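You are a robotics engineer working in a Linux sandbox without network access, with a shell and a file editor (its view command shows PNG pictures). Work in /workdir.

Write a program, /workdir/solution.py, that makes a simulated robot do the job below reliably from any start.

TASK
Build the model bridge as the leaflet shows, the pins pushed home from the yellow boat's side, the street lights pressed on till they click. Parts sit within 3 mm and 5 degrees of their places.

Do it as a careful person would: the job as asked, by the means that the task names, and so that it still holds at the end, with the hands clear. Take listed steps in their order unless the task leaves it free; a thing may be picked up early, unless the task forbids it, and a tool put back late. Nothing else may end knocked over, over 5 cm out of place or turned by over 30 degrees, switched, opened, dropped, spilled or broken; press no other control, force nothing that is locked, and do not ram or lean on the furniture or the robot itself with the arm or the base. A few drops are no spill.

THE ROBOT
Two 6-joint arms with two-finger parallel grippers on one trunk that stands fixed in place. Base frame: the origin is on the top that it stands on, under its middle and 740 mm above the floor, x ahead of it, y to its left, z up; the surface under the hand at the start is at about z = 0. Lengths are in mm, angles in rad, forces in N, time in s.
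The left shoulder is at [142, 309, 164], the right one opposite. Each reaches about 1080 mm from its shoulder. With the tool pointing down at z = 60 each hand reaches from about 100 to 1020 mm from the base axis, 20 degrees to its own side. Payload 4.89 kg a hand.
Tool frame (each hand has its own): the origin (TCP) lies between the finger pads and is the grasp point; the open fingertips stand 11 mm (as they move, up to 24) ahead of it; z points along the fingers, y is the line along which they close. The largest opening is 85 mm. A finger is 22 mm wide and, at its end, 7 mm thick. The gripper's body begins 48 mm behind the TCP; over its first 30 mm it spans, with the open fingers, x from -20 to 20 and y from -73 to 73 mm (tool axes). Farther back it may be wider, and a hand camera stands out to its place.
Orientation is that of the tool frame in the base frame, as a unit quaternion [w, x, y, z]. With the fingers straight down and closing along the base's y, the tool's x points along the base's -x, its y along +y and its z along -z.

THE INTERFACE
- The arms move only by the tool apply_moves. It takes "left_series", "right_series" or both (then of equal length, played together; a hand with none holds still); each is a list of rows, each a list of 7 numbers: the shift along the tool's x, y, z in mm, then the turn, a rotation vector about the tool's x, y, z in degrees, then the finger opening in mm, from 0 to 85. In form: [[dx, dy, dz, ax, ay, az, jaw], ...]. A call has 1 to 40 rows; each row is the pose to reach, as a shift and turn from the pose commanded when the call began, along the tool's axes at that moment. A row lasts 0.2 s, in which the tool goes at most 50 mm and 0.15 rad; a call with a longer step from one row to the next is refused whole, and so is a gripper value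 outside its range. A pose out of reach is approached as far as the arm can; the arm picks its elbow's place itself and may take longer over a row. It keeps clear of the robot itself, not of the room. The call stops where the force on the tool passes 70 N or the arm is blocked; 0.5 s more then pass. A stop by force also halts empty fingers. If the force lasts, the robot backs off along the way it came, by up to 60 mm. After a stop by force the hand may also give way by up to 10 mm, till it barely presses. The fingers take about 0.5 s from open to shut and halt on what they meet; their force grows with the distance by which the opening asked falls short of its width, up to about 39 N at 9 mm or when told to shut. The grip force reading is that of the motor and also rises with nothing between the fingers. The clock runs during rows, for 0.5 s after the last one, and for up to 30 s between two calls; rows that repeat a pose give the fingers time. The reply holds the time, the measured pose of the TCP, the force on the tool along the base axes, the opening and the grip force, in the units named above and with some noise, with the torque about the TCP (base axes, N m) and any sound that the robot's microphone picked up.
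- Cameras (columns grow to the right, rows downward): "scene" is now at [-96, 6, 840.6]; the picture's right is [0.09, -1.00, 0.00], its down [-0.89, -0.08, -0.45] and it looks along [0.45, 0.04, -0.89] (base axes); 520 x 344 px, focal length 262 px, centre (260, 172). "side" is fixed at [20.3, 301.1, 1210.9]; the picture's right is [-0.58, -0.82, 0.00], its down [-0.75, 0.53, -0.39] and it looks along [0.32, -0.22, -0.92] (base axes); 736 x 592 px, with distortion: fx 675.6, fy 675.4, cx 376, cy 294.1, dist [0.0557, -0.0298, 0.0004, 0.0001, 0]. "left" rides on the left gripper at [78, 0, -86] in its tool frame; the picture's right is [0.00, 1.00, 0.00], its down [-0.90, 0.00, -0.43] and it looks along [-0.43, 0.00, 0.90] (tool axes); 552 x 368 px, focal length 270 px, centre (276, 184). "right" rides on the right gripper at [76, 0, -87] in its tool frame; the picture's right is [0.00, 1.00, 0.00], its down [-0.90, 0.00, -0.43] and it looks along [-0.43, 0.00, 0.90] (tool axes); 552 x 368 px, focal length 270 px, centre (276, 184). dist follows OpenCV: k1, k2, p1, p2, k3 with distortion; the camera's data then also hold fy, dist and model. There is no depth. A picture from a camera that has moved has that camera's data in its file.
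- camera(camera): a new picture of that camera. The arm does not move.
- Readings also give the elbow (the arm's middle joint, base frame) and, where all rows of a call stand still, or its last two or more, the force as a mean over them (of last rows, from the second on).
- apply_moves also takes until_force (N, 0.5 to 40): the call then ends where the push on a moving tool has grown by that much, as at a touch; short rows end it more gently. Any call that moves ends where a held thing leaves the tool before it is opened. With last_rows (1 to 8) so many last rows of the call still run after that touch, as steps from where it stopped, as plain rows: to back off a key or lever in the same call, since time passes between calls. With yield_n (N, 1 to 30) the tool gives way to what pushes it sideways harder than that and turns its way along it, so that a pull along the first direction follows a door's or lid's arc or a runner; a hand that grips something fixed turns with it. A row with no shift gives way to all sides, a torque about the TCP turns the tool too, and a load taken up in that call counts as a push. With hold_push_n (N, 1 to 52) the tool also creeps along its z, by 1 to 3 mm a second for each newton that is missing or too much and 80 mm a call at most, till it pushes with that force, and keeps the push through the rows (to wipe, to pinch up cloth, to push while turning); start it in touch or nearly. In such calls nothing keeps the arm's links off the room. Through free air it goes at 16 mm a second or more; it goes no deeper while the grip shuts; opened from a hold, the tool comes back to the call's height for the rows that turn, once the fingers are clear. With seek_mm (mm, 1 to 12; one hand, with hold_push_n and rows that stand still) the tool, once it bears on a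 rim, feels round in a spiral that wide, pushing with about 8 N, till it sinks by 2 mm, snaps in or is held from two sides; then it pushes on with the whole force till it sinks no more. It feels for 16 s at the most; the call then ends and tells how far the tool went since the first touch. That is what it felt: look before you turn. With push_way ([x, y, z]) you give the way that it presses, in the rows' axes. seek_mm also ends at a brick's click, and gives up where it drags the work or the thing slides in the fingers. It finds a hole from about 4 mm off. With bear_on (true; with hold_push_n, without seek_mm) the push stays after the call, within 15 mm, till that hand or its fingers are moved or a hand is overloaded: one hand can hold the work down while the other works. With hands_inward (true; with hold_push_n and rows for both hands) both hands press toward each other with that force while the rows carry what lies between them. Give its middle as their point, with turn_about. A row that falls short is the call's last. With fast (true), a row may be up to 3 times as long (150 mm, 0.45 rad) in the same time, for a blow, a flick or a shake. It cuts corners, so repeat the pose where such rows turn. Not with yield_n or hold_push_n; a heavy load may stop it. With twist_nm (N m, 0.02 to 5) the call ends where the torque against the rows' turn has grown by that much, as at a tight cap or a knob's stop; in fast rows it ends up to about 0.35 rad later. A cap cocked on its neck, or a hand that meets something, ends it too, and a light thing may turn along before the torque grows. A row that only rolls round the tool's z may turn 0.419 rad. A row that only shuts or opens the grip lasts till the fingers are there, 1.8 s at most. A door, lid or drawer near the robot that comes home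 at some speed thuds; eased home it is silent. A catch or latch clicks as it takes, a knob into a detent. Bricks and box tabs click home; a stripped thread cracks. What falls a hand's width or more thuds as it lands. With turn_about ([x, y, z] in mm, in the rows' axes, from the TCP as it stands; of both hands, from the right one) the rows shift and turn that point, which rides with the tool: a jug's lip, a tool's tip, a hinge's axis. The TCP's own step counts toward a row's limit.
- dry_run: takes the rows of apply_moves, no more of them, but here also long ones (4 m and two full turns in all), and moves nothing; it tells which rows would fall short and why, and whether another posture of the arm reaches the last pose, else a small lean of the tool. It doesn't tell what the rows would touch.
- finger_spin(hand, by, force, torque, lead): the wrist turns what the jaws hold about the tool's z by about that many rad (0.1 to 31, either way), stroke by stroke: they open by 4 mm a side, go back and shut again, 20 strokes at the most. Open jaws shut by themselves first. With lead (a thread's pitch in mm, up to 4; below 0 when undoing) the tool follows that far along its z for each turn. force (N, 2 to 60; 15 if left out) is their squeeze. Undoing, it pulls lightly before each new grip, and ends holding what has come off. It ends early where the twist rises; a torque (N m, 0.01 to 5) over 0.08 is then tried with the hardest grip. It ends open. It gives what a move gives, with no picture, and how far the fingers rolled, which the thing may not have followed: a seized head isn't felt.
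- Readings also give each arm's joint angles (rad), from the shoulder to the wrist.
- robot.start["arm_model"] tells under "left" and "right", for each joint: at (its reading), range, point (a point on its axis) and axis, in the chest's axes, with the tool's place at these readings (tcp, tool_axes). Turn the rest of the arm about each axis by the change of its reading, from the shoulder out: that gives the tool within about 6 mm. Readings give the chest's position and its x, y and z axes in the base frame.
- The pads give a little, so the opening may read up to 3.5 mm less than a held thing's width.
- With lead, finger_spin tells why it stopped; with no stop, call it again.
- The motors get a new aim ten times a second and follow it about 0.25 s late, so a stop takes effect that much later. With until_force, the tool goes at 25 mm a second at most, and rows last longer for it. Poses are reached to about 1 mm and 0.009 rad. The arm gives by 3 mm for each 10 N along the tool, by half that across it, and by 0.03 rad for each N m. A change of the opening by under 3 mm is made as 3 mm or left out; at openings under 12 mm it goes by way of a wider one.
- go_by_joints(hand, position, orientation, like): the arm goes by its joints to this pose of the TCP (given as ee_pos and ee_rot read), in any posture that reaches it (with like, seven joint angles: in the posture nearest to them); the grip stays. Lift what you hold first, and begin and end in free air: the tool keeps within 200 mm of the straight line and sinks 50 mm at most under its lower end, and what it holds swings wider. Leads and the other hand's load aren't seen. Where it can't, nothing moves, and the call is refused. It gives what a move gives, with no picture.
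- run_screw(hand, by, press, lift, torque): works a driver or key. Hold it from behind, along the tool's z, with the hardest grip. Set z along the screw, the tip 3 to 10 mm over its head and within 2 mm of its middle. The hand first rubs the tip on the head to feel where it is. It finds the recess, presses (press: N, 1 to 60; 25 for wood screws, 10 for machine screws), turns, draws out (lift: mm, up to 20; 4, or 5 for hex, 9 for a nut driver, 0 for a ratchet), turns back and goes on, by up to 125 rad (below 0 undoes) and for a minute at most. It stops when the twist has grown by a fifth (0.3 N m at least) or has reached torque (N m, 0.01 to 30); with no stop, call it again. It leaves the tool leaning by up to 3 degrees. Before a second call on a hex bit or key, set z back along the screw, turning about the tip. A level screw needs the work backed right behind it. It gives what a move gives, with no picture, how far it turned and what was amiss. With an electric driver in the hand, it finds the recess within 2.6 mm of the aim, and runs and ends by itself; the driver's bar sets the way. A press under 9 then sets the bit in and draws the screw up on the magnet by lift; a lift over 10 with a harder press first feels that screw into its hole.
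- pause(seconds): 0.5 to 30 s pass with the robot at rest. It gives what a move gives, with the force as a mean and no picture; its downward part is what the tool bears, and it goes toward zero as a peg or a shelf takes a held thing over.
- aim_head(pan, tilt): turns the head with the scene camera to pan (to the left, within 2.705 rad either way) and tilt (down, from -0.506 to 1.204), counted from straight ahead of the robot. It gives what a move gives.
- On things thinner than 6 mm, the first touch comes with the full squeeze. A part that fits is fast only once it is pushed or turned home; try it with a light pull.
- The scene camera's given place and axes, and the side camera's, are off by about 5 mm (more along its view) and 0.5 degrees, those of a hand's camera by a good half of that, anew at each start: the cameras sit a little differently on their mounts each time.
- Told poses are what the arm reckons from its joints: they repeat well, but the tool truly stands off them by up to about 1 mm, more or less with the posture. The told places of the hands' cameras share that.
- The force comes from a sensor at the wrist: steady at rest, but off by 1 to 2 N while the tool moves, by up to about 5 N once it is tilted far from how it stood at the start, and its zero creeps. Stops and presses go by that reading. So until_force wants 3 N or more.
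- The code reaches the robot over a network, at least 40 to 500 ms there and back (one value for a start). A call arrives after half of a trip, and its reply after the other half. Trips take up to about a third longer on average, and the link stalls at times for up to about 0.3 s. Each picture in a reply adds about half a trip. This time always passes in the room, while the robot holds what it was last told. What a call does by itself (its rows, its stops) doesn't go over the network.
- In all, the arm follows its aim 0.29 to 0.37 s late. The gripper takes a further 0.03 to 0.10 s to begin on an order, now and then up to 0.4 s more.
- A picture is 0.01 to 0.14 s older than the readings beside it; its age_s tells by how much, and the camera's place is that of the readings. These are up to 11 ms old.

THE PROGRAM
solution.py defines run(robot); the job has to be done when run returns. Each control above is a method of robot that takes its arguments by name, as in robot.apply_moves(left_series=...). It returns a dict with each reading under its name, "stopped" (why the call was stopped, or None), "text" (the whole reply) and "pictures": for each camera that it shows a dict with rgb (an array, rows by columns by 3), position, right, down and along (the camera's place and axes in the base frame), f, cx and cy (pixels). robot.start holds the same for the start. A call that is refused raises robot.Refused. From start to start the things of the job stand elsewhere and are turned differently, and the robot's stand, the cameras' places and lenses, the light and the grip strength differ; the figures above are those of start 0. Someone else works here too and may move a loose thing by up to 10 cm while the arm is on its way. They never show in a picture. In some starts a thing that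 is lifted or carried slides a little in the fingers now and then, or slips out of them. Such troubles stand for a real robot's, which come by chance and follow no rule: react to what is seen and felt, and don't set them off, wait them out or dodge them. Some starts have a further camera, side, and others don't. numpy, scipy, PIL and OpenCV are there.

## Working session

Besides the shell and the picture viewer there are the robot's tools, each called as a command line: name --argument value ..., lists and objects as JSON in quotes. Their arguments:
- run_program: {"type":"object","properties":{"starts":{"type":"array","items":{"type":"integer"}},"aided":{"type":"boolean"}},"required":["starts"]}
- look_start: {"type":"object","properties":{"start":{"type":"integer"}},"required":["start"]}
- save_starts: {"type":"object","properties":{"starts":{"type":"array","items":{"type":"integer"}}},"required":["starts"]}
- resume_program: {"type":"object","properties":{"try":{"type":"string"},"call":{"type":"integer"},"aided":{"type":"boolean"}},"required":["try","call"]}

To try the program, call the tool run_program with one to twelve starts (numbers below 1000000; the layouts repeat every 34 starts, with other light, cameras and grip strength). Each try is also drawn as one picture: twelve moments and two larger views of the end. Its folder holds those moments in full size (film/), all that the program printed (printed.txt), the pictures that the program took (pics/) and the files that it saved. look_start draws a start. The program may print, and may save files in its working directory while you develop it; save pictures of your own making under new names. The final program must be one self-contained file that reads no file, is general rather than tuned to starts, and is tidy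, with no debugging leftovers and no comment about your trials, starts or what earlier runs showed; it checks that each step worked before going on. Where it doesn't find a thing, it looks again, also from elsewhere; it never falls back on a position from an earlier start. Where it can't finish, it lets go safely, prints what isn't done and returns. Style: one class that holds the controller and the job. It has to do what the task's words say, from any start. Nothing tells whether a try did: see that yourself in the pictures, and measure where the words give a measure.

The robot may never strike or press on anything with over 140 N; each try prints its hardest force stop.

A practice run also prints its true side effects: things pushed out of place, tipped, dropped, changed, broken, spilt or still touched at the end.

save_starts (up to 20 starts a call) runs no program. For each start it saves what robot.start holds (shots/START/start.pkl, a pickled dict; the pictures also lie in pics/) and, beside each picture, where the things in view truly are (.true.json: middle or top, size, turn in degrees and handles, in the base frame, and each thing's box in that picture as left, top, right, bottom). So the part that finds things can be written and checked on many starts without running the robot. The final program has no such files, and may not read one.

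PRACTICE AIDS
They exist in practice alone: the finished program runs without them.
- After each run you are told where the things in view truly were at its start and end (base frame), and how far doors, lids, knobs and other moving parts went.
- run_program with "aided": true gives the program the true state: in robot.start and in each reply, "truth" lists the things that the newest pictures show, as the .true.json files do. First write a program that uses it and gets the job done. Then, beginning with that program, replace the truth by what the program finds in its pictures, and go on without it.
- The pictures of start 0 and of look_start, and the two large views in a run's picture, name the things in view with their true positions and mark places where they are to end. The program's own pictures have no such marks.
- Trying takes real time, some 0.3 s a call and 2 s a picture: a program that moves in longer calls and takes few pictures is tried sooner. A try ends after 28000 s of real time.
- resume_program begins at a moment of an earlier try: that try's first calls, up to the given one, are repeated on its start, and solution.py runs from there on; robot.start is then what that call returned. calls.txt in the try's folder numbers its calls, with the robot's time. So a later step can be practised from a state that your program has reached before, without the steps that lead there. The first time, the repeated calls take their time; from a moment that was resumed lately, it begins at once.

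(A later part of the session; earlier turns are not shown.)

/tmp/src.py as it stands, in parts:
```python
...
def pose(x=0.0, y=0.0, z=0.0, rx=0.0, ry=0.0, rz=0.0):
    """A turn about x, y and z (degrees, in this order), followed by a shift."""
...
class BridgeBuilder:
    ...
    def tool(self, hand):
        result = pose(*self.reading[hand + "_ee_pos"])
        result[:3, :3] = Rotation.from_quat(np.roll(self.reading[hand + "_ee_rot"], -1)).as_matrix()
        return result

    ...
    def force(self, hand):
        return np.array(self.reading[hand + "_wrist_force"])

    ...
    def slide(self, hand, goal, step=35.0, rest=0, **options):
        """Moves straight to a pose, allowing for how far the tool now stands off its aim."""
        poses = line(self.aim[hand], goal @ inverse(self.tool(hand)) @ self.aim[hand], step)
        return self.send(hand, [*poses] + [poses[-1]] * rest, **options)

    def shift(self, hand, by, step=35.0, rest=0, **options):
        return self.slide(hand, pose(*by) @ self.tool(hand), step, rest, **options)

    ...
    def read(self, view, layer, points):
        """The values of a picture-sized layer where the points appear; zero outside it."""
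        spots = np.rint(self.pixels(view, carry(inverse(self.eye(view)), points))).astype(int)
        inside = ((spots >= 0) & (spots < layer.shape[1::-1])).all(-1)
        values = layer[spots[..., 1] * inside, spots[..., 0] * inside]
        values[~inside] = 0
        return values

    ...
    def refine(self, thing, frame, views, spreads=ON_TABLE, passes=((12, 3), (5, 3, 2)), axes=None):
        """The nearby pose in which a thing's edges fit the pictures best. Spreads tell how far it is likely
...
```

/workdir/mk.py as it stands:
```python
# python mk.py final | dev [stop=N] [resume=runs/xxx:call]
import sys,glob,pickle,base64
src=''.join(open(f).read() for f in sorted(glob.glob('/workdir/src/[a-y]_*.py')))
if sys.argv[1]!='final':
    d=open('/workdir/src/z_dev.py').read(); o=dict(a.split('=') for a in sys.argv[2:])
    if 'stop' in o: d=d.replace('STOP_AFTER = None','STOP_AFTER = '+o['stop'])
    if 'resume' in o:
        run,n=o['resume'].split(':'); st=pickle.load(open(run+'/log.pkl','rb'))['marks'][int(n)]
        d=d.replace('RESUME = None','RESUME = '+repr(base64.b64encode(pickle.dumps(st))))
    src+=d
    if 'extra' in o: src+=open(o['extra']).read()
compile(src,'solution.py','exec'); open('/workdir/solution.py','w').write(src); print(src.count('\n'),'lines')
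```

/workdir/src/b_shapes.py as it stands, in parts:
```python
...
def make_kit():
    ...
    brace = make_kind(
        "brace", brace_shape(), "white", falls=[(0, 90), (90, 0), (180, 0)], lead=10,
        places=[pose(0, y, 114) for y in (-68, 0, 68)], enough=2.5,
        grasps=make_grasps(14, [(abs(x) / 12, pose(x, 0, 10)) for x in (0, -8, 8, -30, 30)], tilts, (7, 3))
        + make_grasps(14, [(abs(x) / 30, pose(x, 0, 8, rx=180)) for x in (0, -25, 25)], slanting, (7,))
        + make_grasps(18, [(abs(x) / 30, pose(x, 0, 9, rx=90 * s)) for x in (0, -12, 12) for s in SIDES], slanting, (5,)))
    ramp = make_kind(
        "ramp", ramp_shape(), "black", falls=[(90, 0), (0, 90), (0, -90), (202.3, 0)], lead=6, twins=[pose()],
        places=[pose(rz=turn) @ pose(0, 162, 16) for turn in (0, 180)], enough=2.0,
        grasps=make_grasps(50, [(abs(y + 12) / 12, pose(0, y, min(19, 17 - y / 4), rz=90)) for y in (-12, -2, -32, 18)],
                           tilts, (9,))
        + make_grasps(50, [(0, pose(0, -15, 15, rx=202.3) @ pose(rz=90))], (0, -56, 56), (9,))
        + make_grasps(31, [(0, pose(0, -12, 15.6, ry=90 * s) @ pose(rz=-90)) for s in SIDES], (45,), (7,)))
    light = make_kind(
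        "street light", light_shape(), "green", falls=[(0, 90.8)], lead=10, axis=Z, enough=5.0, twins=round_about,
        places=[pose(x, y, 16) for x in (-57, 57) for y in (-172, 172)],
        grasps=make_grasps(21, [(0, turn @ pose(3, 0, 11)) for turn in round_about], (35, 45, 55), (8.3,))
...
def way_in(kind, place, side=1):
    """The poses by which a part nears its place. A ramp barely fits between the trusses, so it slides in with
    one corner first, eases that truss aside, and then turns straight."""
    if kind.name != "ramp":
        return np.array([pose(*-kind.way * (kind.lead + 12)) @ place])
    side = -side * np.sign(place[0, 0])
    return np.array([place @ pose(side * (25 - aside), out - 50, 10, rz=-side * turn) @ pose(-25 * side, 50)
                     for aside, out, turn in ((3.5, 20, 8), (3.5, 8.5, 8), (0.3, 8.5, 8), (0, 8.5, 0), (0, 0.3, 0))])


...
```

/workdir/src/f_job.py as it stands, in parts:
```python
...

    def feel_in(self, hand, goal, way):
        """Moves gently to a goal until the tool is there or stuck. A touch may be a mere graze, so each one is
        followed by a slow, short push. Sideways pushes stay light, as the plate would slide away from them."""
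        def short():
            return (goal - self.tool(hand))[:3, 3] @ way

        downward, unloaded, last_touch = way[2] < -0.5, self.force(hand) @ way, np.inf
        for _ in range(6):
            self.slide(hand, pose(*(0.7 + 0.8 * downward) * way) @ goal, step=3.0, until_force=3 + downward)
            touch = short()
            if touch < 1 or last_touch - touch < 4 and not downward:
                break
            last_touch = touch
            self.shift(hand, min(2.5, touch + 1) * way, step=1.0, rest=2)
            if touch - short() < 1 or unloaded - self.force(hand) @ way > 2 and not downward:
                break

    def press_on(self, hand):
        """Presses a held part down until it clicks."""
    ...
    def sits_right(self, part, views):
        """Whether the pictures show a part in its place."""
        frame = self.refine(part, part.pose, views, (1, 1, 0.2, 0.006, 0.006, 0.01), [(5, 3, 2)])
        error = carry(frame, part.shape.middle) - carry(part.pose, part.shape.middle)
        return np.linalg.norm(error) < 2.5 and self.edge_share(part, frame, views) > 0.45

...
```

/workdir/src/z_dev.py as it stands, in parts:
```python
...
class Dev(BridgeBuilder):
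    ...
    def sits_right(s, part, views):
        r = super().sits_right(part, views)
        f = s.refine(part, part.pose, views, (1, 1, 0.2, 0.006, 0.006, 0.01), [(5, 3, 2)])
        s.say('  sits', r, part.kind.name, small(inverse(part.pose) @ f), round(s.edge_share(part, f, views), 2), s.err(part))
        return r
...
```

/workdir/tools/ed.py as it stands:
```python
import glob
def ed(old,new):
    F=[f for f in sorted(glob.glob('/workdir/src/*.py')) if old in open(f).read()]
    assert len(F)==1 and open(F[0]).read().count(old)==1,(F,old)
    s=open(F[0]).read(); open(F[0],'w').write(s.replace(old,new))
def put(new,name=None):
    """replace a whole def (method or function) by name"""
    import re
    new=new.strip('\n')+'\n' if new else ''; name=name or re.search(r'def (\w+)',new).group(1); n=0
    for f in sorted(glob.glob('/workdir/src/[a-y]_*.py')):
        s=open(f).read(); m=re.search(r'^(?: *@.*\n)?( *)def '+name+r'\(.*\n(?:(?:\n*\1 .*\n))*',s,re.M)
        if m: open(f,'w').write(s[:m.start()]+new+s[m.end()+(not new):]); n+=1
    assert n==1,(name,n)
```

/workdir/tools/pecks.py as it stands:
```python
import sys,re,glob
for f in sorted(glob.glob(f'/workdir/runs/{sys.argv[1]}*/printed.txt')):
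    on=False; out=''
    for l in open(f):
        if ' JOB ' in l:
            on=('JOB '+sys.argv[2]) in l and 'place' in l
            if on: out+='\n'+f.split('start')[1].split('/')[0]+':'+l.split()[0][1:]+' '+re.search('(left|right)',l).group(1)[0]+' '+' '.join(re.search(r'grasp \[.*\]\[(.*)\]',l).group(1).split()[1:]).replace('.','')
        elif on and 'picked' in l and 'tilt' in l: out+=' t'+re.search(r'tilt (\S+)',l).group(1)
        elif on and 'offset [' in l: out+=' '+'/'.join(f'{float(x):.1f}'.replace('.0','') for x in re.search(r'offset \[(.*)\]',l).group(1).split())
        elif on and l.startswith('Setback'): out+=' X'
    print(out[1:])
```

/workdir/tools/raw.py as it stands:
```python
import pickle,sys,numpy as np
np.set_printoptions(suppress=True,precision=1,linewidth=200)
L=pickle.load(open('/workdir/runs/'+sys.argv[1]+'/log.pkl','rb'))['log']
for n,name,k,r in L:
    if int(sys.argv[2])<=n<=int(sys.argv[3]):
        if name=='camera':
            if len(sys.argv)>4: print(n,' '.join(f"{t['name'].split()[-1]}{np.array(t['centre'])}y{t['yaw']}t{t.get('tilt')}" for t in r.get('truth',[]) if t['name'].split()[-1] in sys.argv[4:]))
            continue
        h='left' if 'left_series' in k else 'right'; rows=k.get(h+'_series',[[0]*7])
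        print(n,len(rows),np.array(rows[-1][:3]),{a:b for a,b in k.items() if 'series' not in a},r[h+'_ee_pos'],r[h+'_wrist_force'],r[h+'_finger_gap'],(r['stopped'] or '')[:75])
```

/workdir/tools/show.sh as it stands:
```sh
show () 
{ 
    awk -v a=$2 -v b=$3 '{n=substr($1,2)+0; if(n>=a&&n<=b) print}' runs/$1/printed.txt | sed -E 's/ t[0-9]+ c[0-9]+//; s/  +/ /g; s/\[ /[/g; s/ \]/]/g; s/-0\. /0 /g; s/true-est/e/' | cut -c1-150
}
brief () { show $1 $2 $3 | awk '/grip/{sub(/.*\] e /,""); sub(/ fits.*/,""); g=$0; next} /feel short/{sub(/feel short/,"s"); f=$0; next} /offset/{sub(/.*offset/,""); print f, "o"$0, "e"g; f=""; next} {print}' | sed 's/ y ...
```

```bash
cd /workdir && export OMP_NUM_THREADS=1 && cat > /tmp/e.py <<'E'
exec(open('tools/ed.py').read())
put('''
    def feel_in(self, hand, goal, way):
        """Moves gently to a goal until the tool is there or stuck. A touch may be a mere graze, so each one is
        followed by a slow, short push that shows whether the resistance lasts."""
        def short():
            return (goal - self.tool(hand))[:3, 3] @ way

        downward, unloaded = way[2] < -0.5, self.force(hand) @ way
        push, most = (2.5, 10) if downward else (4.5, 3.5)
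        for _ in range(6):
            self.slide(hand, pose(*1.3 * way) @ goal, step=3.0, until_force=4)
            touch = short()
            if touch < 1:
                break
            self.shift(hand, min(push, touch + 1.3) * way, step=1.0, rest=2)
            if touch - short() < 1 or unloaded - self.force(hand) @ way > most:
                break
''')
ed('pose(0, 162, 16)','pose(0, 161.3, 16)')
ed('((3.5, 20, 8), (3.5, 8.5, 8), (0.3, 8.5, 8), (0, 8.5, 0), (0, 0.3, 0))','((3.5, 21, 8), (3.5, 9, 8), (0.3, 9, 8), (0, 9, 0), (0, 0.7, 0))')
ed('''        frame = self.refine(part, part.pose, views, (1, 1, 0.2, 0.006, 0.006, 0.01), [(5, 3, 2)])
        error =''','''        spreads = (1, 1, 1, 0.02, 0.02, 0.01) if len(views) > 1 else (1, 1, 0.2, 0.006, 0.006, 0.01)
        frame = self.refine(part, part.pose, views, spreads, [(5, 3, 2)])
        error =''')
ed("f = s.refine(part, part.pose, views, (1, 1, 0.2, 0.006, 0.006, 0.01), [(5, 3, 2)])","f = s.refine(part, part.pose, views, (1, 1, 1, 0.02, 0.02, 0.01) if len(views) > 1 else (1, 1, 0.2, 0.006, 0.006, 0.01), [(5, 3, 2)])")
E
python /tmp/e.py; python mk.py dev; cat >> tools/show.sh <<'E'
sb () { for d in runs/$1_start*; do echo "== ${d#*start}: $(grep -c ' JOB ' $d/printed.txt) jobs; $(grep -E '^(The bridge|Not fitted|Stopped|[A-Za-z]*(Error|Interrupt))' $d/printed.txt | tail -1 | cut -c1-100)"; awk '/^\[/{n=$1} /^   !/{n=$2} /^Setback/{printf "   %s%s\n", n, substr($0,9,60)} /sits False/{printf "   %s sits False %s\n", n, $6} /picked False/{printf "   %s moved\n", n} /out of reach|thud|force/{if($1=="!") print substr($0,1,30) substr($0,75,90)}' $d/printed.txt; done; }
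E
```

```text
1757 lines
```

run_program --starts '[1,2,3,8,14,17,27,31,5,20]' --aided true

```text
start 1: the program ran to its end; ended at 1232 s after 685 calls; force stops 0; side effects: none; picture: runs/016_start1/film.png
truly, at the start (base frame, mm): grey pier middle [234.0, 607.0, 24.0], turned -20.0 degrees; grey pier middle [202.0, 438.0, 24.0], turned 165.0 degrees; black road deck middle [478.0, 159.0, 9.0], turned -107.0 degrees; red truss middle [470.0, 426.0, 52.0], turned -90.0 degrees; red truss middle [422.0, 426.0, 52.0], turned -90.0 degrees; yellow-headed pin middle [572.0, -206.0, 7.0], turned -174.0 degrees; yellow-headed pin middle [339.0, -406.0, 7.0], turned 125.0 degrees; yellow-headed pin middle [502.0, -375.0, 7.0], turned 152.0 degrees; white cross brace middle [442.0, -157.0, 9.0], turned -93.0 degrees; white cross brace middle [191.0, -187.0, 9.0], turned 91.0 degrees; white cross brace middle [421.0, -209.0, 9.0], turned 99.0 degrees; black ramp middle [437.0, -80.0, 22.0], turned 92.0 degrees; black ramp middle [528.0, -76.0, 22.0], turned -101.0 degrees; green street light middle [344.0, 428.0, 44.0], turned 72.0 degrees; green street light middle [417.0, -319.0, 44.0], turned 114.0 degrees; green street light middle [357.0, -322.0, 44.0], turned 112.0 degrees
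truly, at the end (base frame, mm): grey pier middle [316.0, 210.0, 40.0], turned -90.0 degrees; grey pier middle [316.0, 20.0, 40.0], turned 90.0 degrees; black road deck middle [316.0, 115.0, 51.0], turned 90.0 degrees; red truss middle [286.0, 115.0, 80.0], turned 90.0 degrees; red truss middle [346.0, 115.0, 80.0], turned 90.0 degrees; yellow-headed pin middle [308.0, 69.0, 51.0], turned -90.0 degrees; yellow-headed pin middle [308.0, 161.0, 51.0], turned -90.0 degrees; yellow-headed pin middle [308.0, 115.0, 51.0], turned -90.0 degrees; white cross brace middle [316.0, 182.0, 123.0], turned -90.0 degrees; white cross brace middle [316.0, 47.0, 123.0], turned 90.0 degrees; white cross brace middle [316.0, 114.0, 123.0], turned 90.0 degrees; black ramp middle [316.0, 276.0, 38.0], turned 90.0 degrees; black ramp middle [315.0, -47.0, 38.0], turned -90.0 degrees; green street light middle [258.0, 287.0, 60.0], turned 100.0 degrees; green street light middle [372.0, 287.0, 60.0], turned 169.0 degrees; green street light middle [372.0, -57.0, 60.0], turned 38.0 degrees

start 2: the program ran to its end; ended at 1152 s after 634 calls; force stops 0; side effects: none; picture: runs/016_start2/film.png
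truly, at the start (base frame, mm): grey pier middle [83.0, 114.0, 24.0], turned -94.0 degrees; grey pier middle [590.0, 284.0, 24.0], turned -7.0 degrees; black road deck middle [444.0, -13.0, 9.0], turned -95.0 degrees; red truss middle [479.0, 319.0, 52.0], turned -101.0 degrees; red truss middle [431.0, 328.0, 52.0], turned -101.0 degrees; yellow-headed pin middle [520.0, -479.0, 7.0], turned -134.0 degrees; yellow-headed pin middle [185.0, -448.0, 7.0], turned 47.0 degrees; yellow-headed pin middle [108.0, -215.0, 7.0], turned -46.0 degrees; white cross brace middle [597.0, -377.0, 9.0], turned 89.0 degrees; white cross brace middle [439.0, -349.0, 9.0], turned -127.0 degrees; white cross brace middle [251.0, -551.0, 9.0], turned -72.0 degrees; black ramp middle [461.0, -219.0, 22.0], turned 61.0 degrees; black ramp middle [581.0, -298.0, 22.0], turned 170.0 degrees; green street light middle [288.0, 245.0, 44.0], turned 89.0 degrees; green street light middle [240.0, 292.0, 44.0], turned 87.0 degrees; green street light middle [415.0, -430.0, 44.0], turned 96.0 degrees
truly, at the end (base frame, mm): grey pier middle [315.0, 60.0, 40.0], turned -90.0 degrees; grey pier middle [316.0, -130.0, 40.0], turned -90.0 degrees; black road deck middle [316.0, -35.0, 51.0], turned -90.0 degrees; red truss middle [286.0, -36.0, 80.0], turned 90.0 degrees; red truss middle [345.0, -36.0, 80.0], turned 90.0 degrees; yellow-headed pin middle [308.0, -82.0, 51.0], turned -90.0 degrees; yellow-headed pin middle [308.0, 10.0, 51.0], turned -90.0 degrees; yellow-headed pin middle [308.0, -36.0, 51.0], turned -90.0 degrees; white cross brace middle [316.0, -36.0, 123.0], turned 90.0 degrees; white cross brace middle [316.0, -104.0, 123.0], turned -90.0 degrees; white cross brace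 middle [315.0, 32.0, 123.0], turned -90.0 degrees; black ramp middle [315.0, -197.0, 38.0], turned -90.0 degrees; black ramp middle [315.0, 127.0, 38.0], turned 90.0 degrees; green street light middle [257.0, 137.0, 60.0], turned -165.0 degrees; green street light middle [371.0, 137.0, 60.0], turned -163.0 degrees; green street light middle [372.0, -207.0, 60.0], turned -13.0 degrees

start 3: the program ran to its end; ended at 1352 s after 688 calls; force stops 0; side effects: none; picture: runs/016_start3/film.png
truly, at the start (base frame, mm): grey pier middle [620.0, 444.0, 24.0], turned 174.0 degrees; grey pier middle [228.0, 459.0, 24.0], turned 51.0 degrees; black road deck middle [469.0, 167.0, 9.0], turned -89.0 degrees; red truss middle [475.0, 436.0, 52.0], turned -86.0 degrees; red truss middle [427.0, 432.0, 52.0], turned -86.0 degrees; yellow-headed pin middle [155.0, -190.0, 7.0], turned 118.0 degrees; yellow-headed pin middle [488.0, -401.0, 7.0], turned 152.0 degrees; yellow-headed pin middle [390.0, -393.0, 7.0], turned -173.0 degrees; white cross brace middle [130.0, -118.0, 9.0], turned 65.0 degrees; white cross brace middle [382.0, -229.0, 9.0], turned -14.0 degrees; white cross brace middle [608.0, -138.0, 9.0], turned -90.0 degrees; black ramp middle [475.0, -15.0, 22.0], turned -19.0 degrees; black ramp middle [536.0, -242.0, 22.0], turned 78.0 degrees; green street light middle [352.0, 472.0, 44.0], turned 115.0 degrees; green street light middle [298.0, 544.0, 44.0], turned 67.0 degrees; green street light middle [461.0, -244.0, 44.0], turned 85.0 degrees
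truly, at the end (base frame, mm): grey pier middle [315.0, 209.0, 40.0], turned 90.0 degrees; grey pier middle [315.0, 20.0, 40.0], turned -90.0 degrees; black road deck middle [315.0, 115.0, 51.0], turned -90.0 degrees; red truss middle [286.0, 115.0, 80.0], turned 90.0 degrees; red truss middle [345.0, 115.0, 80.0], turned 90.0 degrees; yellow-headed pin middle [308.0, 115.0, 51.0], turned -90.0 degrees; yellow-headed pin middle [309.0, 69.0, 51.0], turned -90.0 degrees; yellow-headed pin middle [309.0, 161.0, 51.0], turned -90.0 degrees; white cross brace middle [315.0, 47.0, 123.0], turned -90.0 degrees; white cross brace middle [315.0, 115.0, 123.0], turned 90.0 degrees; white cross brace middle [315.0, 182.0, 123.0], turned -90.0 degrees; black ramp middle [315.0, -47.0, 38.0], turned -90.0 degrees; black ramp middle [315.0, 276.0, 38.0], turned 90.0 degrees; green street light middle [372.0, 287.0, 60.0], turned -130.0 degrees; green street light middle [258.0, 287.0, 60.0], turned 139.0 degrees; green street light middle [372.0, -57.0, 60.0], turned -11.0 degrees

start 8: the program ran to its end; ended at 1173 s after 462 calls; force stops 0; side effects: none; picture: runs/016_start8/film.png
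truly, at the start (base frame, mm): grey pier middle [229.0, 447.0, 24.0], turned -174.0 degrees; grey pier middle [147.0, 67.0, 24.0], turned 141.0 degrees; black road deck middle [511.0, 224.0, 9.0], turned -74.0 degrees; red truss middle [490.0, 485.0, 52.0], turned -93.0 degrees; red truss middle [442.0, 488.0, 52.0], turned -93.0 degrees; yellow-headed pin middle [527.0, -158.0, 7.0], turned -48.0 degrees; yellow-headed pin middle [206.0, -326.0, 7.0], turned 84.0 degrees; yellow-headed pin middle [512.0, -408.0, 7.0], turned -66.0 degrees; white cross brace middle [549.0, -245.0, 9.0], turned 99.0 degrees; white cross brace middle [182.0, -235.0, 9.0], turned 131.0 degrees; white cross brace middle [143.0, -76.0, 9.0], turned 48.0 degrees; black ramp middle [493.0, 40.0, 22.0], turned 48.0 degrees; black ramp middle [649.0, -158.0, 22.0], turned 173.0 degrees; green street light middle [177.0, 540.0, 44.0], turned 110.0 degrees; green street light middle [371.0, 487.0, 44.0], turned 119.0 degrees; green street light middle [372.0, -343.0, 44.0], turned 96.0 degrees
truly, at the end (base frame, mm): grey pier middle [316.0, 210.0, 40.0], turned 90.0 degrees; grey pier middle [316.0, 20.0, 40.0], turned 90.0 degrees; black road deck middle [316.0, 115.0, 51.0], turned -90.0 degrees; red truss middle [287.0, 115.0, 80.0], turned 90.0 degrees; red truss middle [346.0, 115.0, 80.0], turned 90.0 degrees; yellow-headed pin middle [310.0, 69.0, 51.0], turned -90.0 degrees; yellow-headed pin middle [310.0, 116.0, 51.0], turned -90.0 degrees; yellow-headed pin middle [309.0, 161.0, 51.0], turned -90.0 degrees; white cross brace middle [317.0, 47.0, 123.0], turned 90.0 degrees; white cross brace middle [316.0, 115.0, 123.0], turned -90.0 degrees; white cross brace middle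 [217.0, -10.0, 7.0], turned 173.0 degrees; black ramp middle [493.0, 40.0, 22.0], turned 48.0 degrees; black ramp middle [649.0, -158.0, 22.0], turned 173.0 degrees; green street light middle [177.0, 540.0, 44.0], turned 110.0 degrees; green street light middle [371.0, 487.0, 44.0], turned 119.0 degrees; green street light middle [372.0, -343.0, 44.0], turned 96.0 degrees

start 14: the program ran to its end; ended at 1333 s after 615 calls; force stops 0; side effects: none; picture: runs/016_start14/film.png
truly, at the start (base frame, mm): grey pier middle [488.0, 141.0, 24.0], turned -2.0 degrees; grey pier middle [183.0, 536.0, 24.0], turned -91.0 degrees; black road deck middle [167.0, -54.0, 9.0], turned 104.0 degrees; red truss middle [478.0, 402.0, 52.0], turned -78.0 degrees; red truss middle [431.0, 392.0, 52.0], turned -78.0 degrees; yellow-headed pin middle [129.0, -237.0, 7.0], turned 99.0 degrees; yellow-headed pin middle [314.0, -343.0, 13.0], turned -84.0 degrees; yellow-headed pin middle [390.0, -537.0, 7.0], turned 75.0 degrees; white cross brace middle [467.0, -227.0, 9.0], turned -48.0 degrees; white cross brace middle [229.0, -375.0, 9.0], turned 20.0 degrees; white cross brace middle [589.0, -296.0, 9.0], turned -75.0 degrees; black ramp middle [467.0, -102.0, 22.0], turned -72.0 degrees; black ramp middle [564.0, -390.0, 22.0], turned 47.0 degrees; green street light middle [208.0, 460.0, 44.0], turned 78.0 degrees; green street light middle [266.0, 381.0, 44.0], turned 67.0 degrees; green street light middle [394.0, -367.0, 44.0], turned 93.0 degrees
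truly, at the end (base frame, mm): grey pier middle [315.0, 110.0, 40.0], turned 90.0 degrees; grey pier middle [315.0, -80.0, 40.0], turned -90.0 degrees; black road deck middle [315.0, 15.0, 51.0], turned 90.0 degrees; red truss middle [285.0, 15.0, 80.0], turned 90.0 degrees; red truss middle [345.0, 15.0, 80.0], turned 90.0 degrees; yellow-headed pin middle [308.0, -31.0, 51.0], turned -90.0 degrees; yellow-headed pin middle [308.0, 61.0, 51.0], turned -90.0 degrees; yellow-headed pin middle [308.0, 15.0, 51.0], turned -90.0 degrees; white cross brace middle [315.0, -53.0, 123.0], turned -90.0 degrees; white cross brace middle [315.0, 83.0, 123.0], turned 90.0 degrees; white cross brace middle [315.0, 15.0, 123.0], turned -90.0 degrees; black ramp middle [315.0, -146.0, 38.0], turned -90.0 degrees; black ramp middle [315.0, 177.0, 38.0], turned 90.0 degrees; green street light middle [372.0, 187.0, 60.0], turned 167.0 degrees; green street light middle [258.0, 187.0, 60.0], turned 164.0 degrees; green street light middle [371.0, -157.0, 60.0], turned -33.0 degrees

start 17: the program ran to its end; ended at 1608 s after 613 calls; force stops 0; side effects: none; picture: runs/016_start17/film.png
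truly, at the start (base frame, mm): grey pier middle [286.0, 275.0, 24.0], turned -157.0 degrees; grey pier middle [355.0, 392.0, 24.0], turned 4.0 degrees; black road deck middle [438.0, 47.0, 9.0], turned 86.0 degrees; red truss middle [471.0, 302.0, 52.0], turned -101.0 degrees; red truss middle [424.0, 311.0, 52.0], turned -101.0 degrees; yellow-headed pin middle [154.0, -317.0, 7.0], turned 172.0 degrees; yellow-headed pin middle [273.0, -360.0, 13.0], turned -87.0 degrees; yellow-headed pin middle [219.0, -523.0, 7.0], turned 4.0 degrees; white cross brace middle [384.0, -348.0, 9.0], turned -92.0 degrees; white cross brace middle [511.0, -334.0, 9.0], turned -91.0 degrees; white cross brace middle [468.0, -546.0, 9.0], turned -154.0 degrees; black ramp middle [408.0, -155.0, 22.0], turned 78.0 degrees; black ramp middle [489.0, -186.0, 22.0], turned -90.0 degrees; green street light middle [160.0, 336.0, 44.0], turned 87.0 degrees; green street light middle [215.0, 408.0, 44.0], turned 114.0 degrees; green street light middle [372.0, -439.0, 44.0], turned 78.0 degrees
truly, at the end (base frame, mm): grey pier middle [155.0, 33.0, 34.0], turned -69.0 degrees; grey pier middle [223.0, -144.0, 51.0], turned -69.0 degrees; black road deck middle [186.0, -56.0, 54.0], turned 111.0 degrees; red truss middle [152.0, -67.0, 75.0], turned 111.0 degrees; red truss middle [204.0, -45.0, 88.0], turned 111.0 degrees; yellow-headed pin middle [186.0, -105.0, 53.0], turned -69.0 degrees; yellow-headed pin middle [152.0, -20.0, 45.0], turned -70.0 degrees; yellow-headed pin middle [166.0, -64.0, 49.0], turned -85.0 degrees; white cross brace middle [384.0, -348.0, 9.0], turned -92.0 degrees; white cross brace middle [511.0, -334.0, 9.0], turned -91.0 degrees; white cross brace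 middle [468.0, -546.0, 9.0], turned -154.0 degrees; black ramp middle [408.0, -155.0, 22.0], turned 78.0 degrees; black ramp middle [489.0, -186.0, 22.0], turned -90.0 degrees; green street light middle [160.0, 336.0, 44.0], turned 87.0 degrees; green street light middle [215.0, 408.0, 44.0], turned 114.0 degrees; green street light middle [372.0, -439.0, 44.0], turned 78.0 degrees

start 27: the program ran to its end; ended at 1508 s after 674 calls; force stops 0; side effects: none; picture: runs/016_start27/film.png
truly, at the start (base frame, mm): grey pier middle [314.0, 321.0, 24.0], turned -69.0 degrees; grey pier middle [272.0, 518.0, 24.0], turned 161.0 degrees; black road deck middle [406.0, 72.0, 9.0], turned -88.0 degrees; red truss middle [487.0, 347.0, 52.0], turned -98.0 degrees; red truss middle [440.0, 354.0, 52.0], turned -98.0 degrees; yellow-headed pin middle [389.0, -226.0, 7.0], turned 160.0 degrees; yellow-headed pin middle [180.0, -316.0, 7.0], turned 169.0 degrees; yellow-headed pin middle [504.0, -504.0, 7.0], turned -80.0 degrees; white cross brace middle [267.0, -499.0, 9.0], turned -128.0 degrees; white cross brace middle [355.0, -349.0, 9.0], turned -29.0 degrees; white cross brace middle [494.0, -349.0, 9.0], turned 149.0 degrees; black ramp middle [479.0, -98.0, 22.0], turned -90.0 degrees; black ramp middle [487.0, -237.0, 22.0], turned 180.0 degrees; green street light middle [360.0, 442.0, 44.0], turned 84.0 degrees; green street light middle [196.0, 392.0, 44.0], turned 116.0 degrees; green street light middle [346.0, -449.0, 44.0], turned 80.0 degrees
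truly, at the end (base frame, mm): grey pier middle [265.0, 109.0, 40.0], turned -90.0 degrees; grey pier middle [265.0, -81.0, 40.0], turned 90.0 degrees; black road deck middle [265.0, 14.0, 51.0], turned -90.0 degrees; red truss middle [235.0, 14.0, 80.0], turned 90.0 degrees; red truss middle [295.0, 14.0, 80.0], turned 90.0 degrees; yellow-headed pin middle [258.0, 60.0, 51.0], turned -90.0 degrees; yellow-headed pin middle [256.0, -32.0, 51.0], turned -90.0 degrees; yellow-headed pin middle [258.0, 14.0, 51.0], turned -90.0 degrees; white cross brace middle [265.0, 82.0, 123.0], turned -90.0 degrees; white cross brace middle [265.0, -53.0, 123.0], turned -90.0 degrees; white cross brace middle [265.0, 14.0, 123.0], turned 90.0 degrees; black ramp middle [265.0, -147.0, 38.0], turned -90.0 degrees; black ramp middle [265.0, 175.0, 38.0], turned 90.0 degrees; green street light middle [322.0, 187.0, 60.0], turned -157.0 degrees; green street light middle [208.0, 187.0, 60.0], turned -167.0 degrees; green street light middle [322.0, -157.0, 60.0], turned -7.0 degrees

start 31: the program ran to its end; ended at 1340 s after 786 calls; force stops 0; side effects: none; picture: runs/016_start31/film.png
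truly, at the start (base frame, mm): grey pier middle [235.0, 310.0, 24.0], turned -4.0 degrees; grey pier middle [677.0, 205.0, 24.0], turned -66.0 degrees; black road deck middle [529.0, -16.0, 9.0], turned 86.0 degrees; red truss middle [477.0, 243.0, 52.0], turned -93.0 degrees; red truss middle [429.0, 246.0, 52.0], turned -93.0 degrees; yellow-headed pin middle [180.0, -175.0, 7.0], turned -157.0 degrees; yellow-headed pin middle [500.0, -488.0, 7.0], turned -102.0 degrees; yellow-headed pin middle [193.0, -503.0, 7.0], turned 119.0 degrees; white cross brace middle [633.0, -354.0, 9.0], turned -93.0 degrees; white cross brace middle [425.0, -401.0, 9.0], turned -125.0 degrees; white cross brace middle [440.0, -614.0, 9.0], turned -163.0 degrees; black ramp middle [458.0, -214.0, 22.0], turned -82.0 degrees; black ramp middle [537.0, -240.0, 22.0], turned -92.0 degrees; green street light middle [287.0, 363.0, 44.0], turned 78.0 degrees; green street light middle [301.0, 267.0, 44.0], turned 122.0 degrees; green street light middle [346.0, -555.0, 44.0], turned 109.0 degrees
truly, at the end (base frame, mm): grey pier middle [315.0, -180.0, 40.0], turned -90.0 degrees; grey pier middle [315.0, 10.0, 40.0], turned -90.0 degrees; black road deck middle [315.0, -85.0, 51.0], turned 90.0 degrees; red truss middle [345.0, -85.0, 80.0], turned -90.0 degrees; red truss middle [285.0, -85.0, 80.0], turned -90.0 degrees; yellow-headed pin middle [308.0, -132.0, 51.0], turned -90.0 degrees; yellow-headed pin middle [306.0, -86.0, 51.0], turned -90.0 degrees; yellow-headed pin middle [307.0, -39.0, 51.0], turned -90.0 degrees; white cross brace middle [315.0, -18.0, 123.0], turned -90.0 degrees; white cross brace middle [315.0, -153.0, 123.0], turned -90.0 degrees; white cross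 brace middle [315.0, -85.0, 123.0], turned -90.0 degrees; black ramp middle [315.0, -247.0, 38.0], turned -90.0 degrees; black ramp middle [314.0, 76.0, 38.0], turned 90.0 degrees; green street light middle [371.0, 87.0, 60.0], turned -164.0 degrees; green street light middle [257.0, 87.0, 60.0], turned -134.0 degrees; green street light middle [372.0, -257.0, 60.0], turned 57.0 degrees

start 5: the program ran to its end; ended at 1036 s after 579 calls; force stops 0; side effects: none; picture: runs/016_start5/film.png
truly, at the start (base frame, mm): grey pier middle [271.0, 235.0, 24.0], turned 67.0 degrees; grey pier middle [407.0, 323.0, 24.0], turned 177.0 degrees; black road deck middle [493.0, 24.0, 9.0], turned -94.0 degrees; red truss middle [513.0, 287.0, 52.0], turned -88.0 degrees; red truss middle [465.0, 285.0, 52.0], turned -88.0 degrees; yellow-headed pin middle [463.0, -338.0, 7.0], turned -37.0 degrees; yellow-headed pin middle [290.0, -533.0, 7.0], turned -97.0 degrees; yellow-headed pin middle [180.0, -326.0, 7.0], turned 129.0 degrees; white cross brace middle [583.0, -304.0, 9.0], turned 35.0 degrees; white cross brace middle [557.0, -562.0, 9.0], turned 166.0 degrees; white cross brace middle [664.0, -321.0, 9.0], turned -13.0 degrees; black ramp middle [449.0, -219.0, 22.0], turned -90.0 degrees; black ramp middle [533.0, -156.0, 22.0], turned -92.0 degrees; green street light middle [227.0, 364.0, 44.0], turned 97.0 degrees; green street light middle [311.0, 367.0, 44.0], turned 67.0 degrees; green street light middle [416.0, -493.0, 44.0], turned 92.0 degrees
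truly, at the end (base frame, mm): grey pier middle [315.0, 60.0, 40.0], turned 90.0 degrees; grey pier middle [315.0, -130.0, 40.0], turned 90.0 degrees; black road deck middle [316.0, -35.0, 51.0], turned -90.0 degrees; red truss middle [286.0, -35.0, 80.0], turned -90.0 degrees; red truss middle [345.0, -34.0, 80.0], turned -90.0 degrees; yellow-headed pin middle [308.0, -35.0, 51.0], turned -90.0 degrees; yellow-headed pin middle [308.0, 11.0, 51.0], turned -90.0 degrees; yellow-headed pin middle [308.0, -80.0, 51.0], turned -90.0 degrees; white cross brace middle [316.0, -102.0, 123.0], turned 90.0 degrees; white cross brace middle [315.0, -34.0, 123.0], turned -90.0 degrees; white cross brace middle [315.0, 33.0, 123.0], turned -90.0 degrees; black ramp middle [315.0, -196.0, 38.0], turned -90.0 degrees; black ramp middle [315.0, 127.0, 38.0], turned 90.0 degrees; green street light middle [258.0, 137.0, 60.0], turned -158.0 degrees; green street light middle [372.0, 137.0, 60.0], turned 173.0 degrees; green street light middle [372.0, -207.0, 60.0], turned 123.0 degrees

start 20: the program ran to its end; ended at 1043 s after 568 calls; force stops 0; side effects: none; picture: runs/016_start20/film.png
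truly, at the start (base frame, mm): grey pier middle [320.0, 416.0, 24.0], turned -105.0 degrees; grey pier middle [178.0, 267.0, 24.0], turned -110.0 degrees; black road deck middle [484.0, -19.0, 9.0], turned -86.0 degrees; red truss middle [524.0, 260.0, 52.0], turned -77.0 degrees; red truss middle [477.0, 249.0, 52.0], turned -77.0 degrees; yellow-headed pin middle [249.0, -395.0, 7.0], turned 12.0 degrees; yellow-headed pin middle [465.0, -612.0, 7.0], turned 137.0 degrees; yellow-headed pin middle [538.0, -501.0, 7.0], turned -116.0 degrees; white cross brace middle [418.0, -404.0, 9.0], turned -105.0 degrees; white cross brace middle [360.0, -588.0, 9.0], turned -124.0 degrees; white cross brace middle [645.0, -513.0, 9.0], turned -28.0 degrees; black ramp middle [441.0, -236.0, 22.0], turned -96.0 degrees; black ramp middle [523.0, -241.0, 22.0], turned -86.0 degrees; green street light middle [304.0, 232.0, 44.0], turned 73.0 degrees; green street light middle [403.0, 269.0, 44.0], turned 112.0 degrees; green street light middle [290.0, -576.0, 44.0], turned 109.0 degrees
truly, at the end (base frame, mm): grey pier middle [315.0, 11.0, 40.0], turned -90.0 degrees; grey pier middle [317.0, -179.0, 40.0], turned -90.0 degrees; black road deck middle [316.0, -84.0, 51.0], turned -90.0 degrees; red truss middle [346.0, -84.0, 80.0], turned -90.0 degrees; red truss middle [286.0, -85.0, 80.0], turned -89.0 degrees; yellow-headed pin middle [308.0, -39.0, 51.0], turned -89.0 degrees; yellow-headed pin middle [309.0, -84.0, 51.0], turned -90.0 degrees; yellow-headed pin middle [309.0, -130.0, 51.0], turned -90.0 degrees; white cross brace middle [317.0, -152.0, 123.0], turned -90.0 degrees; white cross brace middle [316.0, -85.0, 123.0], turned -90.0 degrees; white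 cross brace middle [315.0, -17.0, 123.0], turned -90.0 degrees; black ramp middle [317.0, -245.0, 38.0], turned -90.0 degrees; black ramp middle [315.0, 77.0, 38.0], turned 90.0 degrees; green street light middle [258.0, 87.0, 60.0], turned -169.0 degrees; green street light middle [372.0, 87.0, 60.0], turned -163.0 degrees; green street light middle [259.0, -257.0, 60.0], turned 82.0 degrees
```

```bash
cd /workdir; source tools/show.sh; sb 016
```

```text
== 1: 19 jobs; The bridge is built.
   [339 sits False pin
   [381 moved
   [613 sits False street
== 14: 17 jobs; The bridge is built.
== 17: 11 jobs; Not fitted: 1 x pin, 3 x brace, 2 x ramp, 4 x street light.
   [248 moved
   [277 sits False pin
   [370 sits False pin
   394 the pin slipped out of the fingers.
   [489 no pin was found that can be fitted.
   [529 no pin was found that can be fitted.
   [569 no pin was found that can be fitted.
   [610 no pin was found that can be fitted.
== 2: 18 jobs; The bridge is built.
== 20: 18 jobs; The bridge is built.
== 27: 19 jobs; The bridge is built.
   [224 the pin slid in the fingers.
   ! 400 ["right hand out of r11 (row 11: the arm would meet the robot's body; short by 4.0 mm and 0.105 rad)"]
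   [406 moved
== 3: 20 jobs; The bridge is built.
   [95 moved
   [290 the fingers did not get hold of the brace.
   [511 sits False street
   [587 sits False street
   [644 sits False pin
== 31: 19 jobs; The bridge is built.
   [595 the street light did not go in.
   [701 the street light did not go in.
== 5: 19 jobs; The bridge is built.
   [69 moved
== 8: 16 jobs; KeyboardInterrupt
   192 the pin slipped out of the fingers.
   ! 304 ['heard: thud', 'stopeft the tool; the commanded pose is now the measured one']
   304 the brace slipped out of the fingers.
   [415 no brace was found that can be fitted.
   [462 no brace was found that can be fitted.
```

```bash
cd /workdir && source tools/show.sh; brief 016_start17 268 290 | cut -c1-150; echo ...;  brief 016_start17 340 400 | cut -c1-150; grep -h "sits False" runs/016*/printed.txt | sed -E 's/  +/ /g' | cut -c1-150; python tools/raw.py 016_start17 385 394 | sed -E 's/  +/ /g' | cut -c1-150
```

```text
[271] s -0.9 F [0.9 0.5 0.4] o [-56.9 0.3 -0.3] e[-0.3 0 0.3] y-0.2 t38
[273] s -1.4 F [0.1 0.1 0.2] o [1.2 0.8 0.] e[-0.4 0.4 -0.] y-0.2 t38
[277] sits False pin [1.6 0. -0.][0 0. -0.] 0.34 e [1.3 1.3 0.] y-0.0 t45
[277] FIND AGAIN [('pin', array([231.2, -35.4, 51.]))]
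[287] search pin 0.35 [222.5 -35.2 51.8][0. -0.1 0.2]
...
[352] picked True moved [0.2 -0.6 0.][0. 0. 0.3] e [-1.2 0.2 0.] y0.2 t0 gap 18.0
 o [-90.9 -0.6 -0.3] e[-0.8 -0.2 0.2] y-0.0 t1
[361] s -0.3 F [-0.1 0.4 -1.8] o [-56.9 -0.4 0.4] e[-1. 0.5 -0.5] y0.4 t2
[366] s -0.8 F [-0.1 0.2 -0.8] o [2. 0.5 -0.3] e[-1.4 -0.3 0.3] y-0.2 t1
[370] sits False pin [0. 0. 0.][0. 0. 0.] 0.0 e [0.7 -0.1 0.] y0.0 t0
[370] FIND AGAIN [('pin', array([231.8, 11.1, 51.]))]
[378] search pin 0.71 [234.4 10.8 50.8][0. 0.2 0.3]
[379] JOB pin left from [234.4 10.8 50.8][0. 0.2 0.3] to table[430. 132. 8.9][0. 4.1 90.] grasp [-26.2 0. 19.3][180. -30. 0.] room 2.0
[392] picked True moved [-1.3 0 -0.][0 0. 0.3] e [-0.6 0 0.3] y-0.6 t0 gap 18.0
[396] FIND AGAIN [('pin', array([244. , 14.1, 191.3]))]
[339 t650 c57] sits False pin [0. 0. 0.][0. 0. 0.] 0.0 true-est [0.4 0.9 0. ] yaw 0.1 tilt 0
[613 t1098 c86] sits False street light [-0.1 0.1 -0. ][-0. -0. -0.] 0.39 true-est [0. 0.6 0. ] yaw -20.0 tilt 0
[277 t610 c53] sits False pin [ 1.6 0. -0. ][-0. 0. -0.] 0.34 true-est [1.3 1.3 0. ] yaw -0.0 tilt 45
[370 t869 c77] sits False pin [0. 0. 0.][0. 0. 0.] 0.0 true-est [ 0.7 -0.1 0. ] yaw 0.0 tilt 0
[511 t982 c62] sits False street light [-0.1 0.1 0. ][ 0.1 -0. 0. ] 0.44 true-est [0.6 0.2 0. ] yaw -10.0 tilt 0
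[587 t1140 c68] sits False street light [ 0.2 -0.2 -0. ][-0. 0. 0.] 0.41 true-est [ 0.4 0.4 -0. ] yaw 18.9 tilt 0
[644 t1249 c70] sits False pin [-2.4 -0.6 -0. ][0. 0.2 0. ] 0.85 true-est [-1.5 -0.7 0. ] yaw 0.0 tilt 0
386 2 [-0.7 -0.2 9.9] {} [188.6, 10.5, 100.7] [0.1, -0.7, -1.4] 34.4 
387 2 [0.8 0.2 0.6] {} [190.6, 10.3, 100.7] [-0.3, -0.5, -1.5] 34.4 
388 2 [-1. -0. -0.4] {} [189.5, 10.7, 100.4] [0.0, -0.5, -1.7] 34.4 
389 7 [ 0. 0.3 34.9] {'until_force': 7} [207.0, 9.6, 70.3] [0.0, -0.5, -1.3] 34.4 
390 2 [-0.1 -0.9 0.1] {} [207.0, 10.6, 70.3] [0.0, -0.6, -1.6] 34.4 
391 2 [-0.1 0.1 0.1] {} [206.8, 10.7, 70.1] [0.0, -0.6, -1.8] 34.4 
392 3 [0. 0. 0.] {} [206.8, 10.7, 70.1] [-0.4, -0.4, -1.8] 18.0 
393 4 [ 19.7 0. -34.8] {} [206.8, 11.1, 108.7] [2.1, -3.4, -6.4] 18.0 
394 24 [198.3 -96.3 102.4] {} [218.2, 12.1, 211.1] [-0.6, -0.5, -1.9] 0.0 stopped in row 6 (left hand): the held thing left the tool; the commanded p
```

```bash
cd /workdir && source tools/show.sh; brief 016_start8 290 420 | cut -c1-150; echo; brief 016_start31 515 740 | cut -c1-150 | grep -v -E "FIND|search" | awk 'NR<8||(NR>13&&NR<21)||NR>27'; echo;  brief 016_start3 275 305 | cut -c1-150; echo; brief 016_start27 205 260 | cut -c1-150; python tools/pecks.py 016 pin | grep -v '^$' | cut -c1-200 | grep -E "^(27|31|8|1):"
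```

```text
[290] JOB brace right from [143.6 -75.9 0.][0. 0. -41.9] to place[0. -68. 114.][0. 0. 180.] grasp [0 0. 27.4][180. 0. 0.] room 10.0
[302] picked True moved [0.2 0.2 0.][0. 0. 0.] e [-0.9 -0.1 0.] y-0.2 t0 gap 14.1
[306] FIND AGAIN [('brace', array([235.6, -1.5, 165.]))]
[314] search brace 0.84 [226.2 -10.1 7.][90. 0. -94.4]
[315] JOB None
[315] JOB brace right from [549.3 -244.7 0.][0. 0. -171.] to place[0. -68. 114.][0. 0. 180.] grasp [0 0. 27.4][180. 0. 0.] room 10.0
[328] picked True moved [0.1 0.6 0.][0. 0. -0.] e [-0.3 0.3 0.] y0.0 t0 gap 14.1
 o [0.8 0.4 21.4] e[-0.8 0.3 0.5] y-0.1 t0
[335] s -0.1 F [-0.2 -0.3 1.2] o [0.3 0.6 0.1] e[-1.5 0.1 -0.2] y-0.1 t1
[339] sits True brace [-1. -0.5 0.][0. -0.1 -0.1] 0.95 e [1.1 0.8 0.] y-0.1 t0
[340] JOB None
[340] JOB brace left from [183. -234.4 0.][0. 0. 40.8] to place[0. 0. 114.][0. 0. 180.] grasp [0 0. 27.4][180. 0. 0.] room 10.0
[359] picked True moved [-0.3 -0.2 0.][0. 0. -0.1] e [-0.9 -0.2 0.] y0.2 t0 gap 14.1
 o [1.8 -0.9 24.1] e[-0.8 -0.1 0.1] y0.0 t0
[367] s -0.2 F [0.6 0.2 0.7] o [0.4 -0.4 -0.3] e[0. 0.2 0.4] y-0.0 t0
[371] sits True brace [-0.5 0.3 0.][0 0 -0.2] 0.92 e [0.4 -0.2 0.] y-0.2 t0
[372] JOB None
[415] search brace 0.8 [226. -10.1 7.][90. 0. -94.4]
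[416] JOB None

[519] picked True moved [-0.7 -0.2 0.][0. 0. 0.] e [0.4 0.5 0.] y16.0 t0 gap 20.4
 o [-1.3 -0.3 19.] e[0.4 0.3 0.1] y16.5 t1
[528] s 8.2 F [-2.4 0.8 7.5] o [0.6 -1.1 8.4] e[0.4 -0.2 0.8] y15.5 t1
[535] s 8.8 F [-3. 0.1 8.1] o [1.7 0. 9.1] e[0.2 0.8 -0.] y15.5 t1
[542] s 8.5 F [0. -0.6 6.9] o [-0.5 0. 8.5] e[-0.4 0. 0.6] y15.9 t0
[549] s 9.3 F [-3.2 -0.3 7.4] o [1.3 0.2 9.] e[-0.3 -0.7 0.2] y14.8 t0
[556] s 8.9 F [-3.2 0.2 7.5] o [1. -1.8 9.3] e[0.2 0.4 -0.2] y14.9 t1
[612] JOB street light right from [329.8 -575.1 0.][0. 0. -174.2] to place[57. -172. 16.][0. 0. 90.] grasp [-9.5 0. 28.8][180. -35. 0.] room 3.0
[621] picked True moved [-0.4 -0.4 0.][0. 0. 0.] e [-0.2 0.7 0.] y5.2 t0 gap 20.7
[601] s 0.5 F [0.7 -0.3 -0.1] o [-3.2 0. 20.] e[0.1 0. 0.1] y5.5 t0
[629] s 9.5 F [-4.1 -0.4 8.1] o [1.2 -0.7 9.3] e[0 -0.1 -0.2] y5.8 t0
[636] s 9.3 F [-3.9 0. 7.7] o [1.7 -1.1 9.5] e[-0.5 0.1 0.6] y5.8 t1
[643] s 8.8 F [-1.5 -0.1 6.2] o [0. -0.5 8.9] e[0 0.3 0.2] y5.8 t0
[650] s 8.8 F [-4.1 -0.9 8.1] o [1.3 1.3 8.9] e[-0.1 -0.1 0.2] y5.8 t1
[718] bridge [-1.5 0.5 0.][0. 0. -0.]
[719] JOB street light right from [330.9 -574. 0.][0. 0. -168.1] to place[57. -172. 16.][0. 0. 150.] grasp [-9.5 0. 28.8][180. -35. 0.] room 3.0
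[730] picked True moved [-0.1 -0.4 0.][0. 0. 0.] e [0.1 0.6 0.] y-2.9 t0 gap 20.7
[708] s 0.7 F [-0.1 -0.4 0.5] o [-5.4 -0.5 23.3] e[-0.2 0.4 0.8] y-3.1 t1
[739] s 1.0 F [-1.5 -0.4 0.8] o [0.8 -0.6 1.1] e[-0.2 0.6 -0.] y-2.6 t1

 o [-86.3 -0.4 2.1] e[1. 1.2 -1.] y0.0 t2
[280] s -1.4 F [-0.7 -1.2 0.] o [-57.1 0. 0.1] e[0.6 0.5 0.] y0.2 t2
[285] s -0.5 F [0. -0.5 -0.4] o [-0.2 -0.1 -0.4] e[0.6 0.9 0.4] y0.3 t2
[289] sits True pin [-0.4 -0.3 -0.][0 0. -0.] 0.77 e [0.7 0.7 0.] y0.1 t0
[290] JOB brace right from [129.6 -118. 0.][0. 0. -25.3] to place[0 -68. 114.][0. 0. 0.] grasp [0 0. 27.4][180. 0. 180.] room 8.0
[303] FIND AGAIN [('brace', array([129.5, -118.5, 0.]))]

[220] picked True moved [0.2 0.2 0.][0 0. 0.4] e [0.5 0.4 -0.] y0.2 t4 gap 18.0
 o [-87.4 0. 2.4] e[2.5 0.7 -1.5] y-0.0 t6
[234] FIND AGAIN [('pin', array([423.2, 43.1, 8.9]))]
[242] search pin 0.7 [419.9 40.5 8.9][0 4.1 -134.5]
[243] JOB pin left from [419.9 40.5 8.9][0 4.1 -134.5] to place[-33.6 46. 51.][0. 0. 0.] grasp [-22.1 0. 19.4][180. -20. 0.] room 3.0
1:229 r 20 180 t4 -83.9/-3.2/-1.4 -56.3/-0.4/0 1.4/0.6/-0.2
1:261 r -20 0 t4 -86.1/-1.5/-2.5 -56.1/-0.2/-0.3 1.7/0.6/-0.4
1:310 r -11 0 t4 -85.2/-1.6/-0.5 -56.4/0.3/0.3 2.1/-0.3/0.1
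27:202 r -20 0 t4 -87.4/0/2.4 X
27:243 l -20 0 t5 -86.8/0.5/0.6 -56.8/-0.2/0.1 1.3/0.4/-0.3
27:276 l -11 0 t4 -85/0.6/3 -57.1/-0.1/0.3 -5.1/-0.7/-18.5 0.7/1.4/-0.8
27:309 r -11 0 t4 -79.3/1.5/-7.5 -56.1/-0.1/-0.5 1/-1.1/-0.1
31:187 r 20 180 t4 -87.3/0.2/0.2 -56.1/-0/-0.4 0.3/-0.6/-0.2
31:219 r 20 180 t4 -86.6/-0.8/-1 -54.7/-0.4/0.4 1.4/-0.4/0.5
31:250 r -20 0 t4 -87.1/-1.9/-4.6 -56.4/-0.9/0.3 -10.5/-1/-2.3 1.6/-0.6/-0.2
8:174 r 20 180 t4 X
8:203 r 20 180 t16 -85.4/0.1/0.4 -57.1/0/0.3 0.9/-0.1/0.1
8:232 r -20 0 t4 -85.8/-0.5/-2.2 -56/0.3/0.1 1.8/0.2/0.2
8:260 r 20 180 t4 -87.3/-0.4/-4.6 -56/0.2/-0.5 3.1/0.3/-2.1
```

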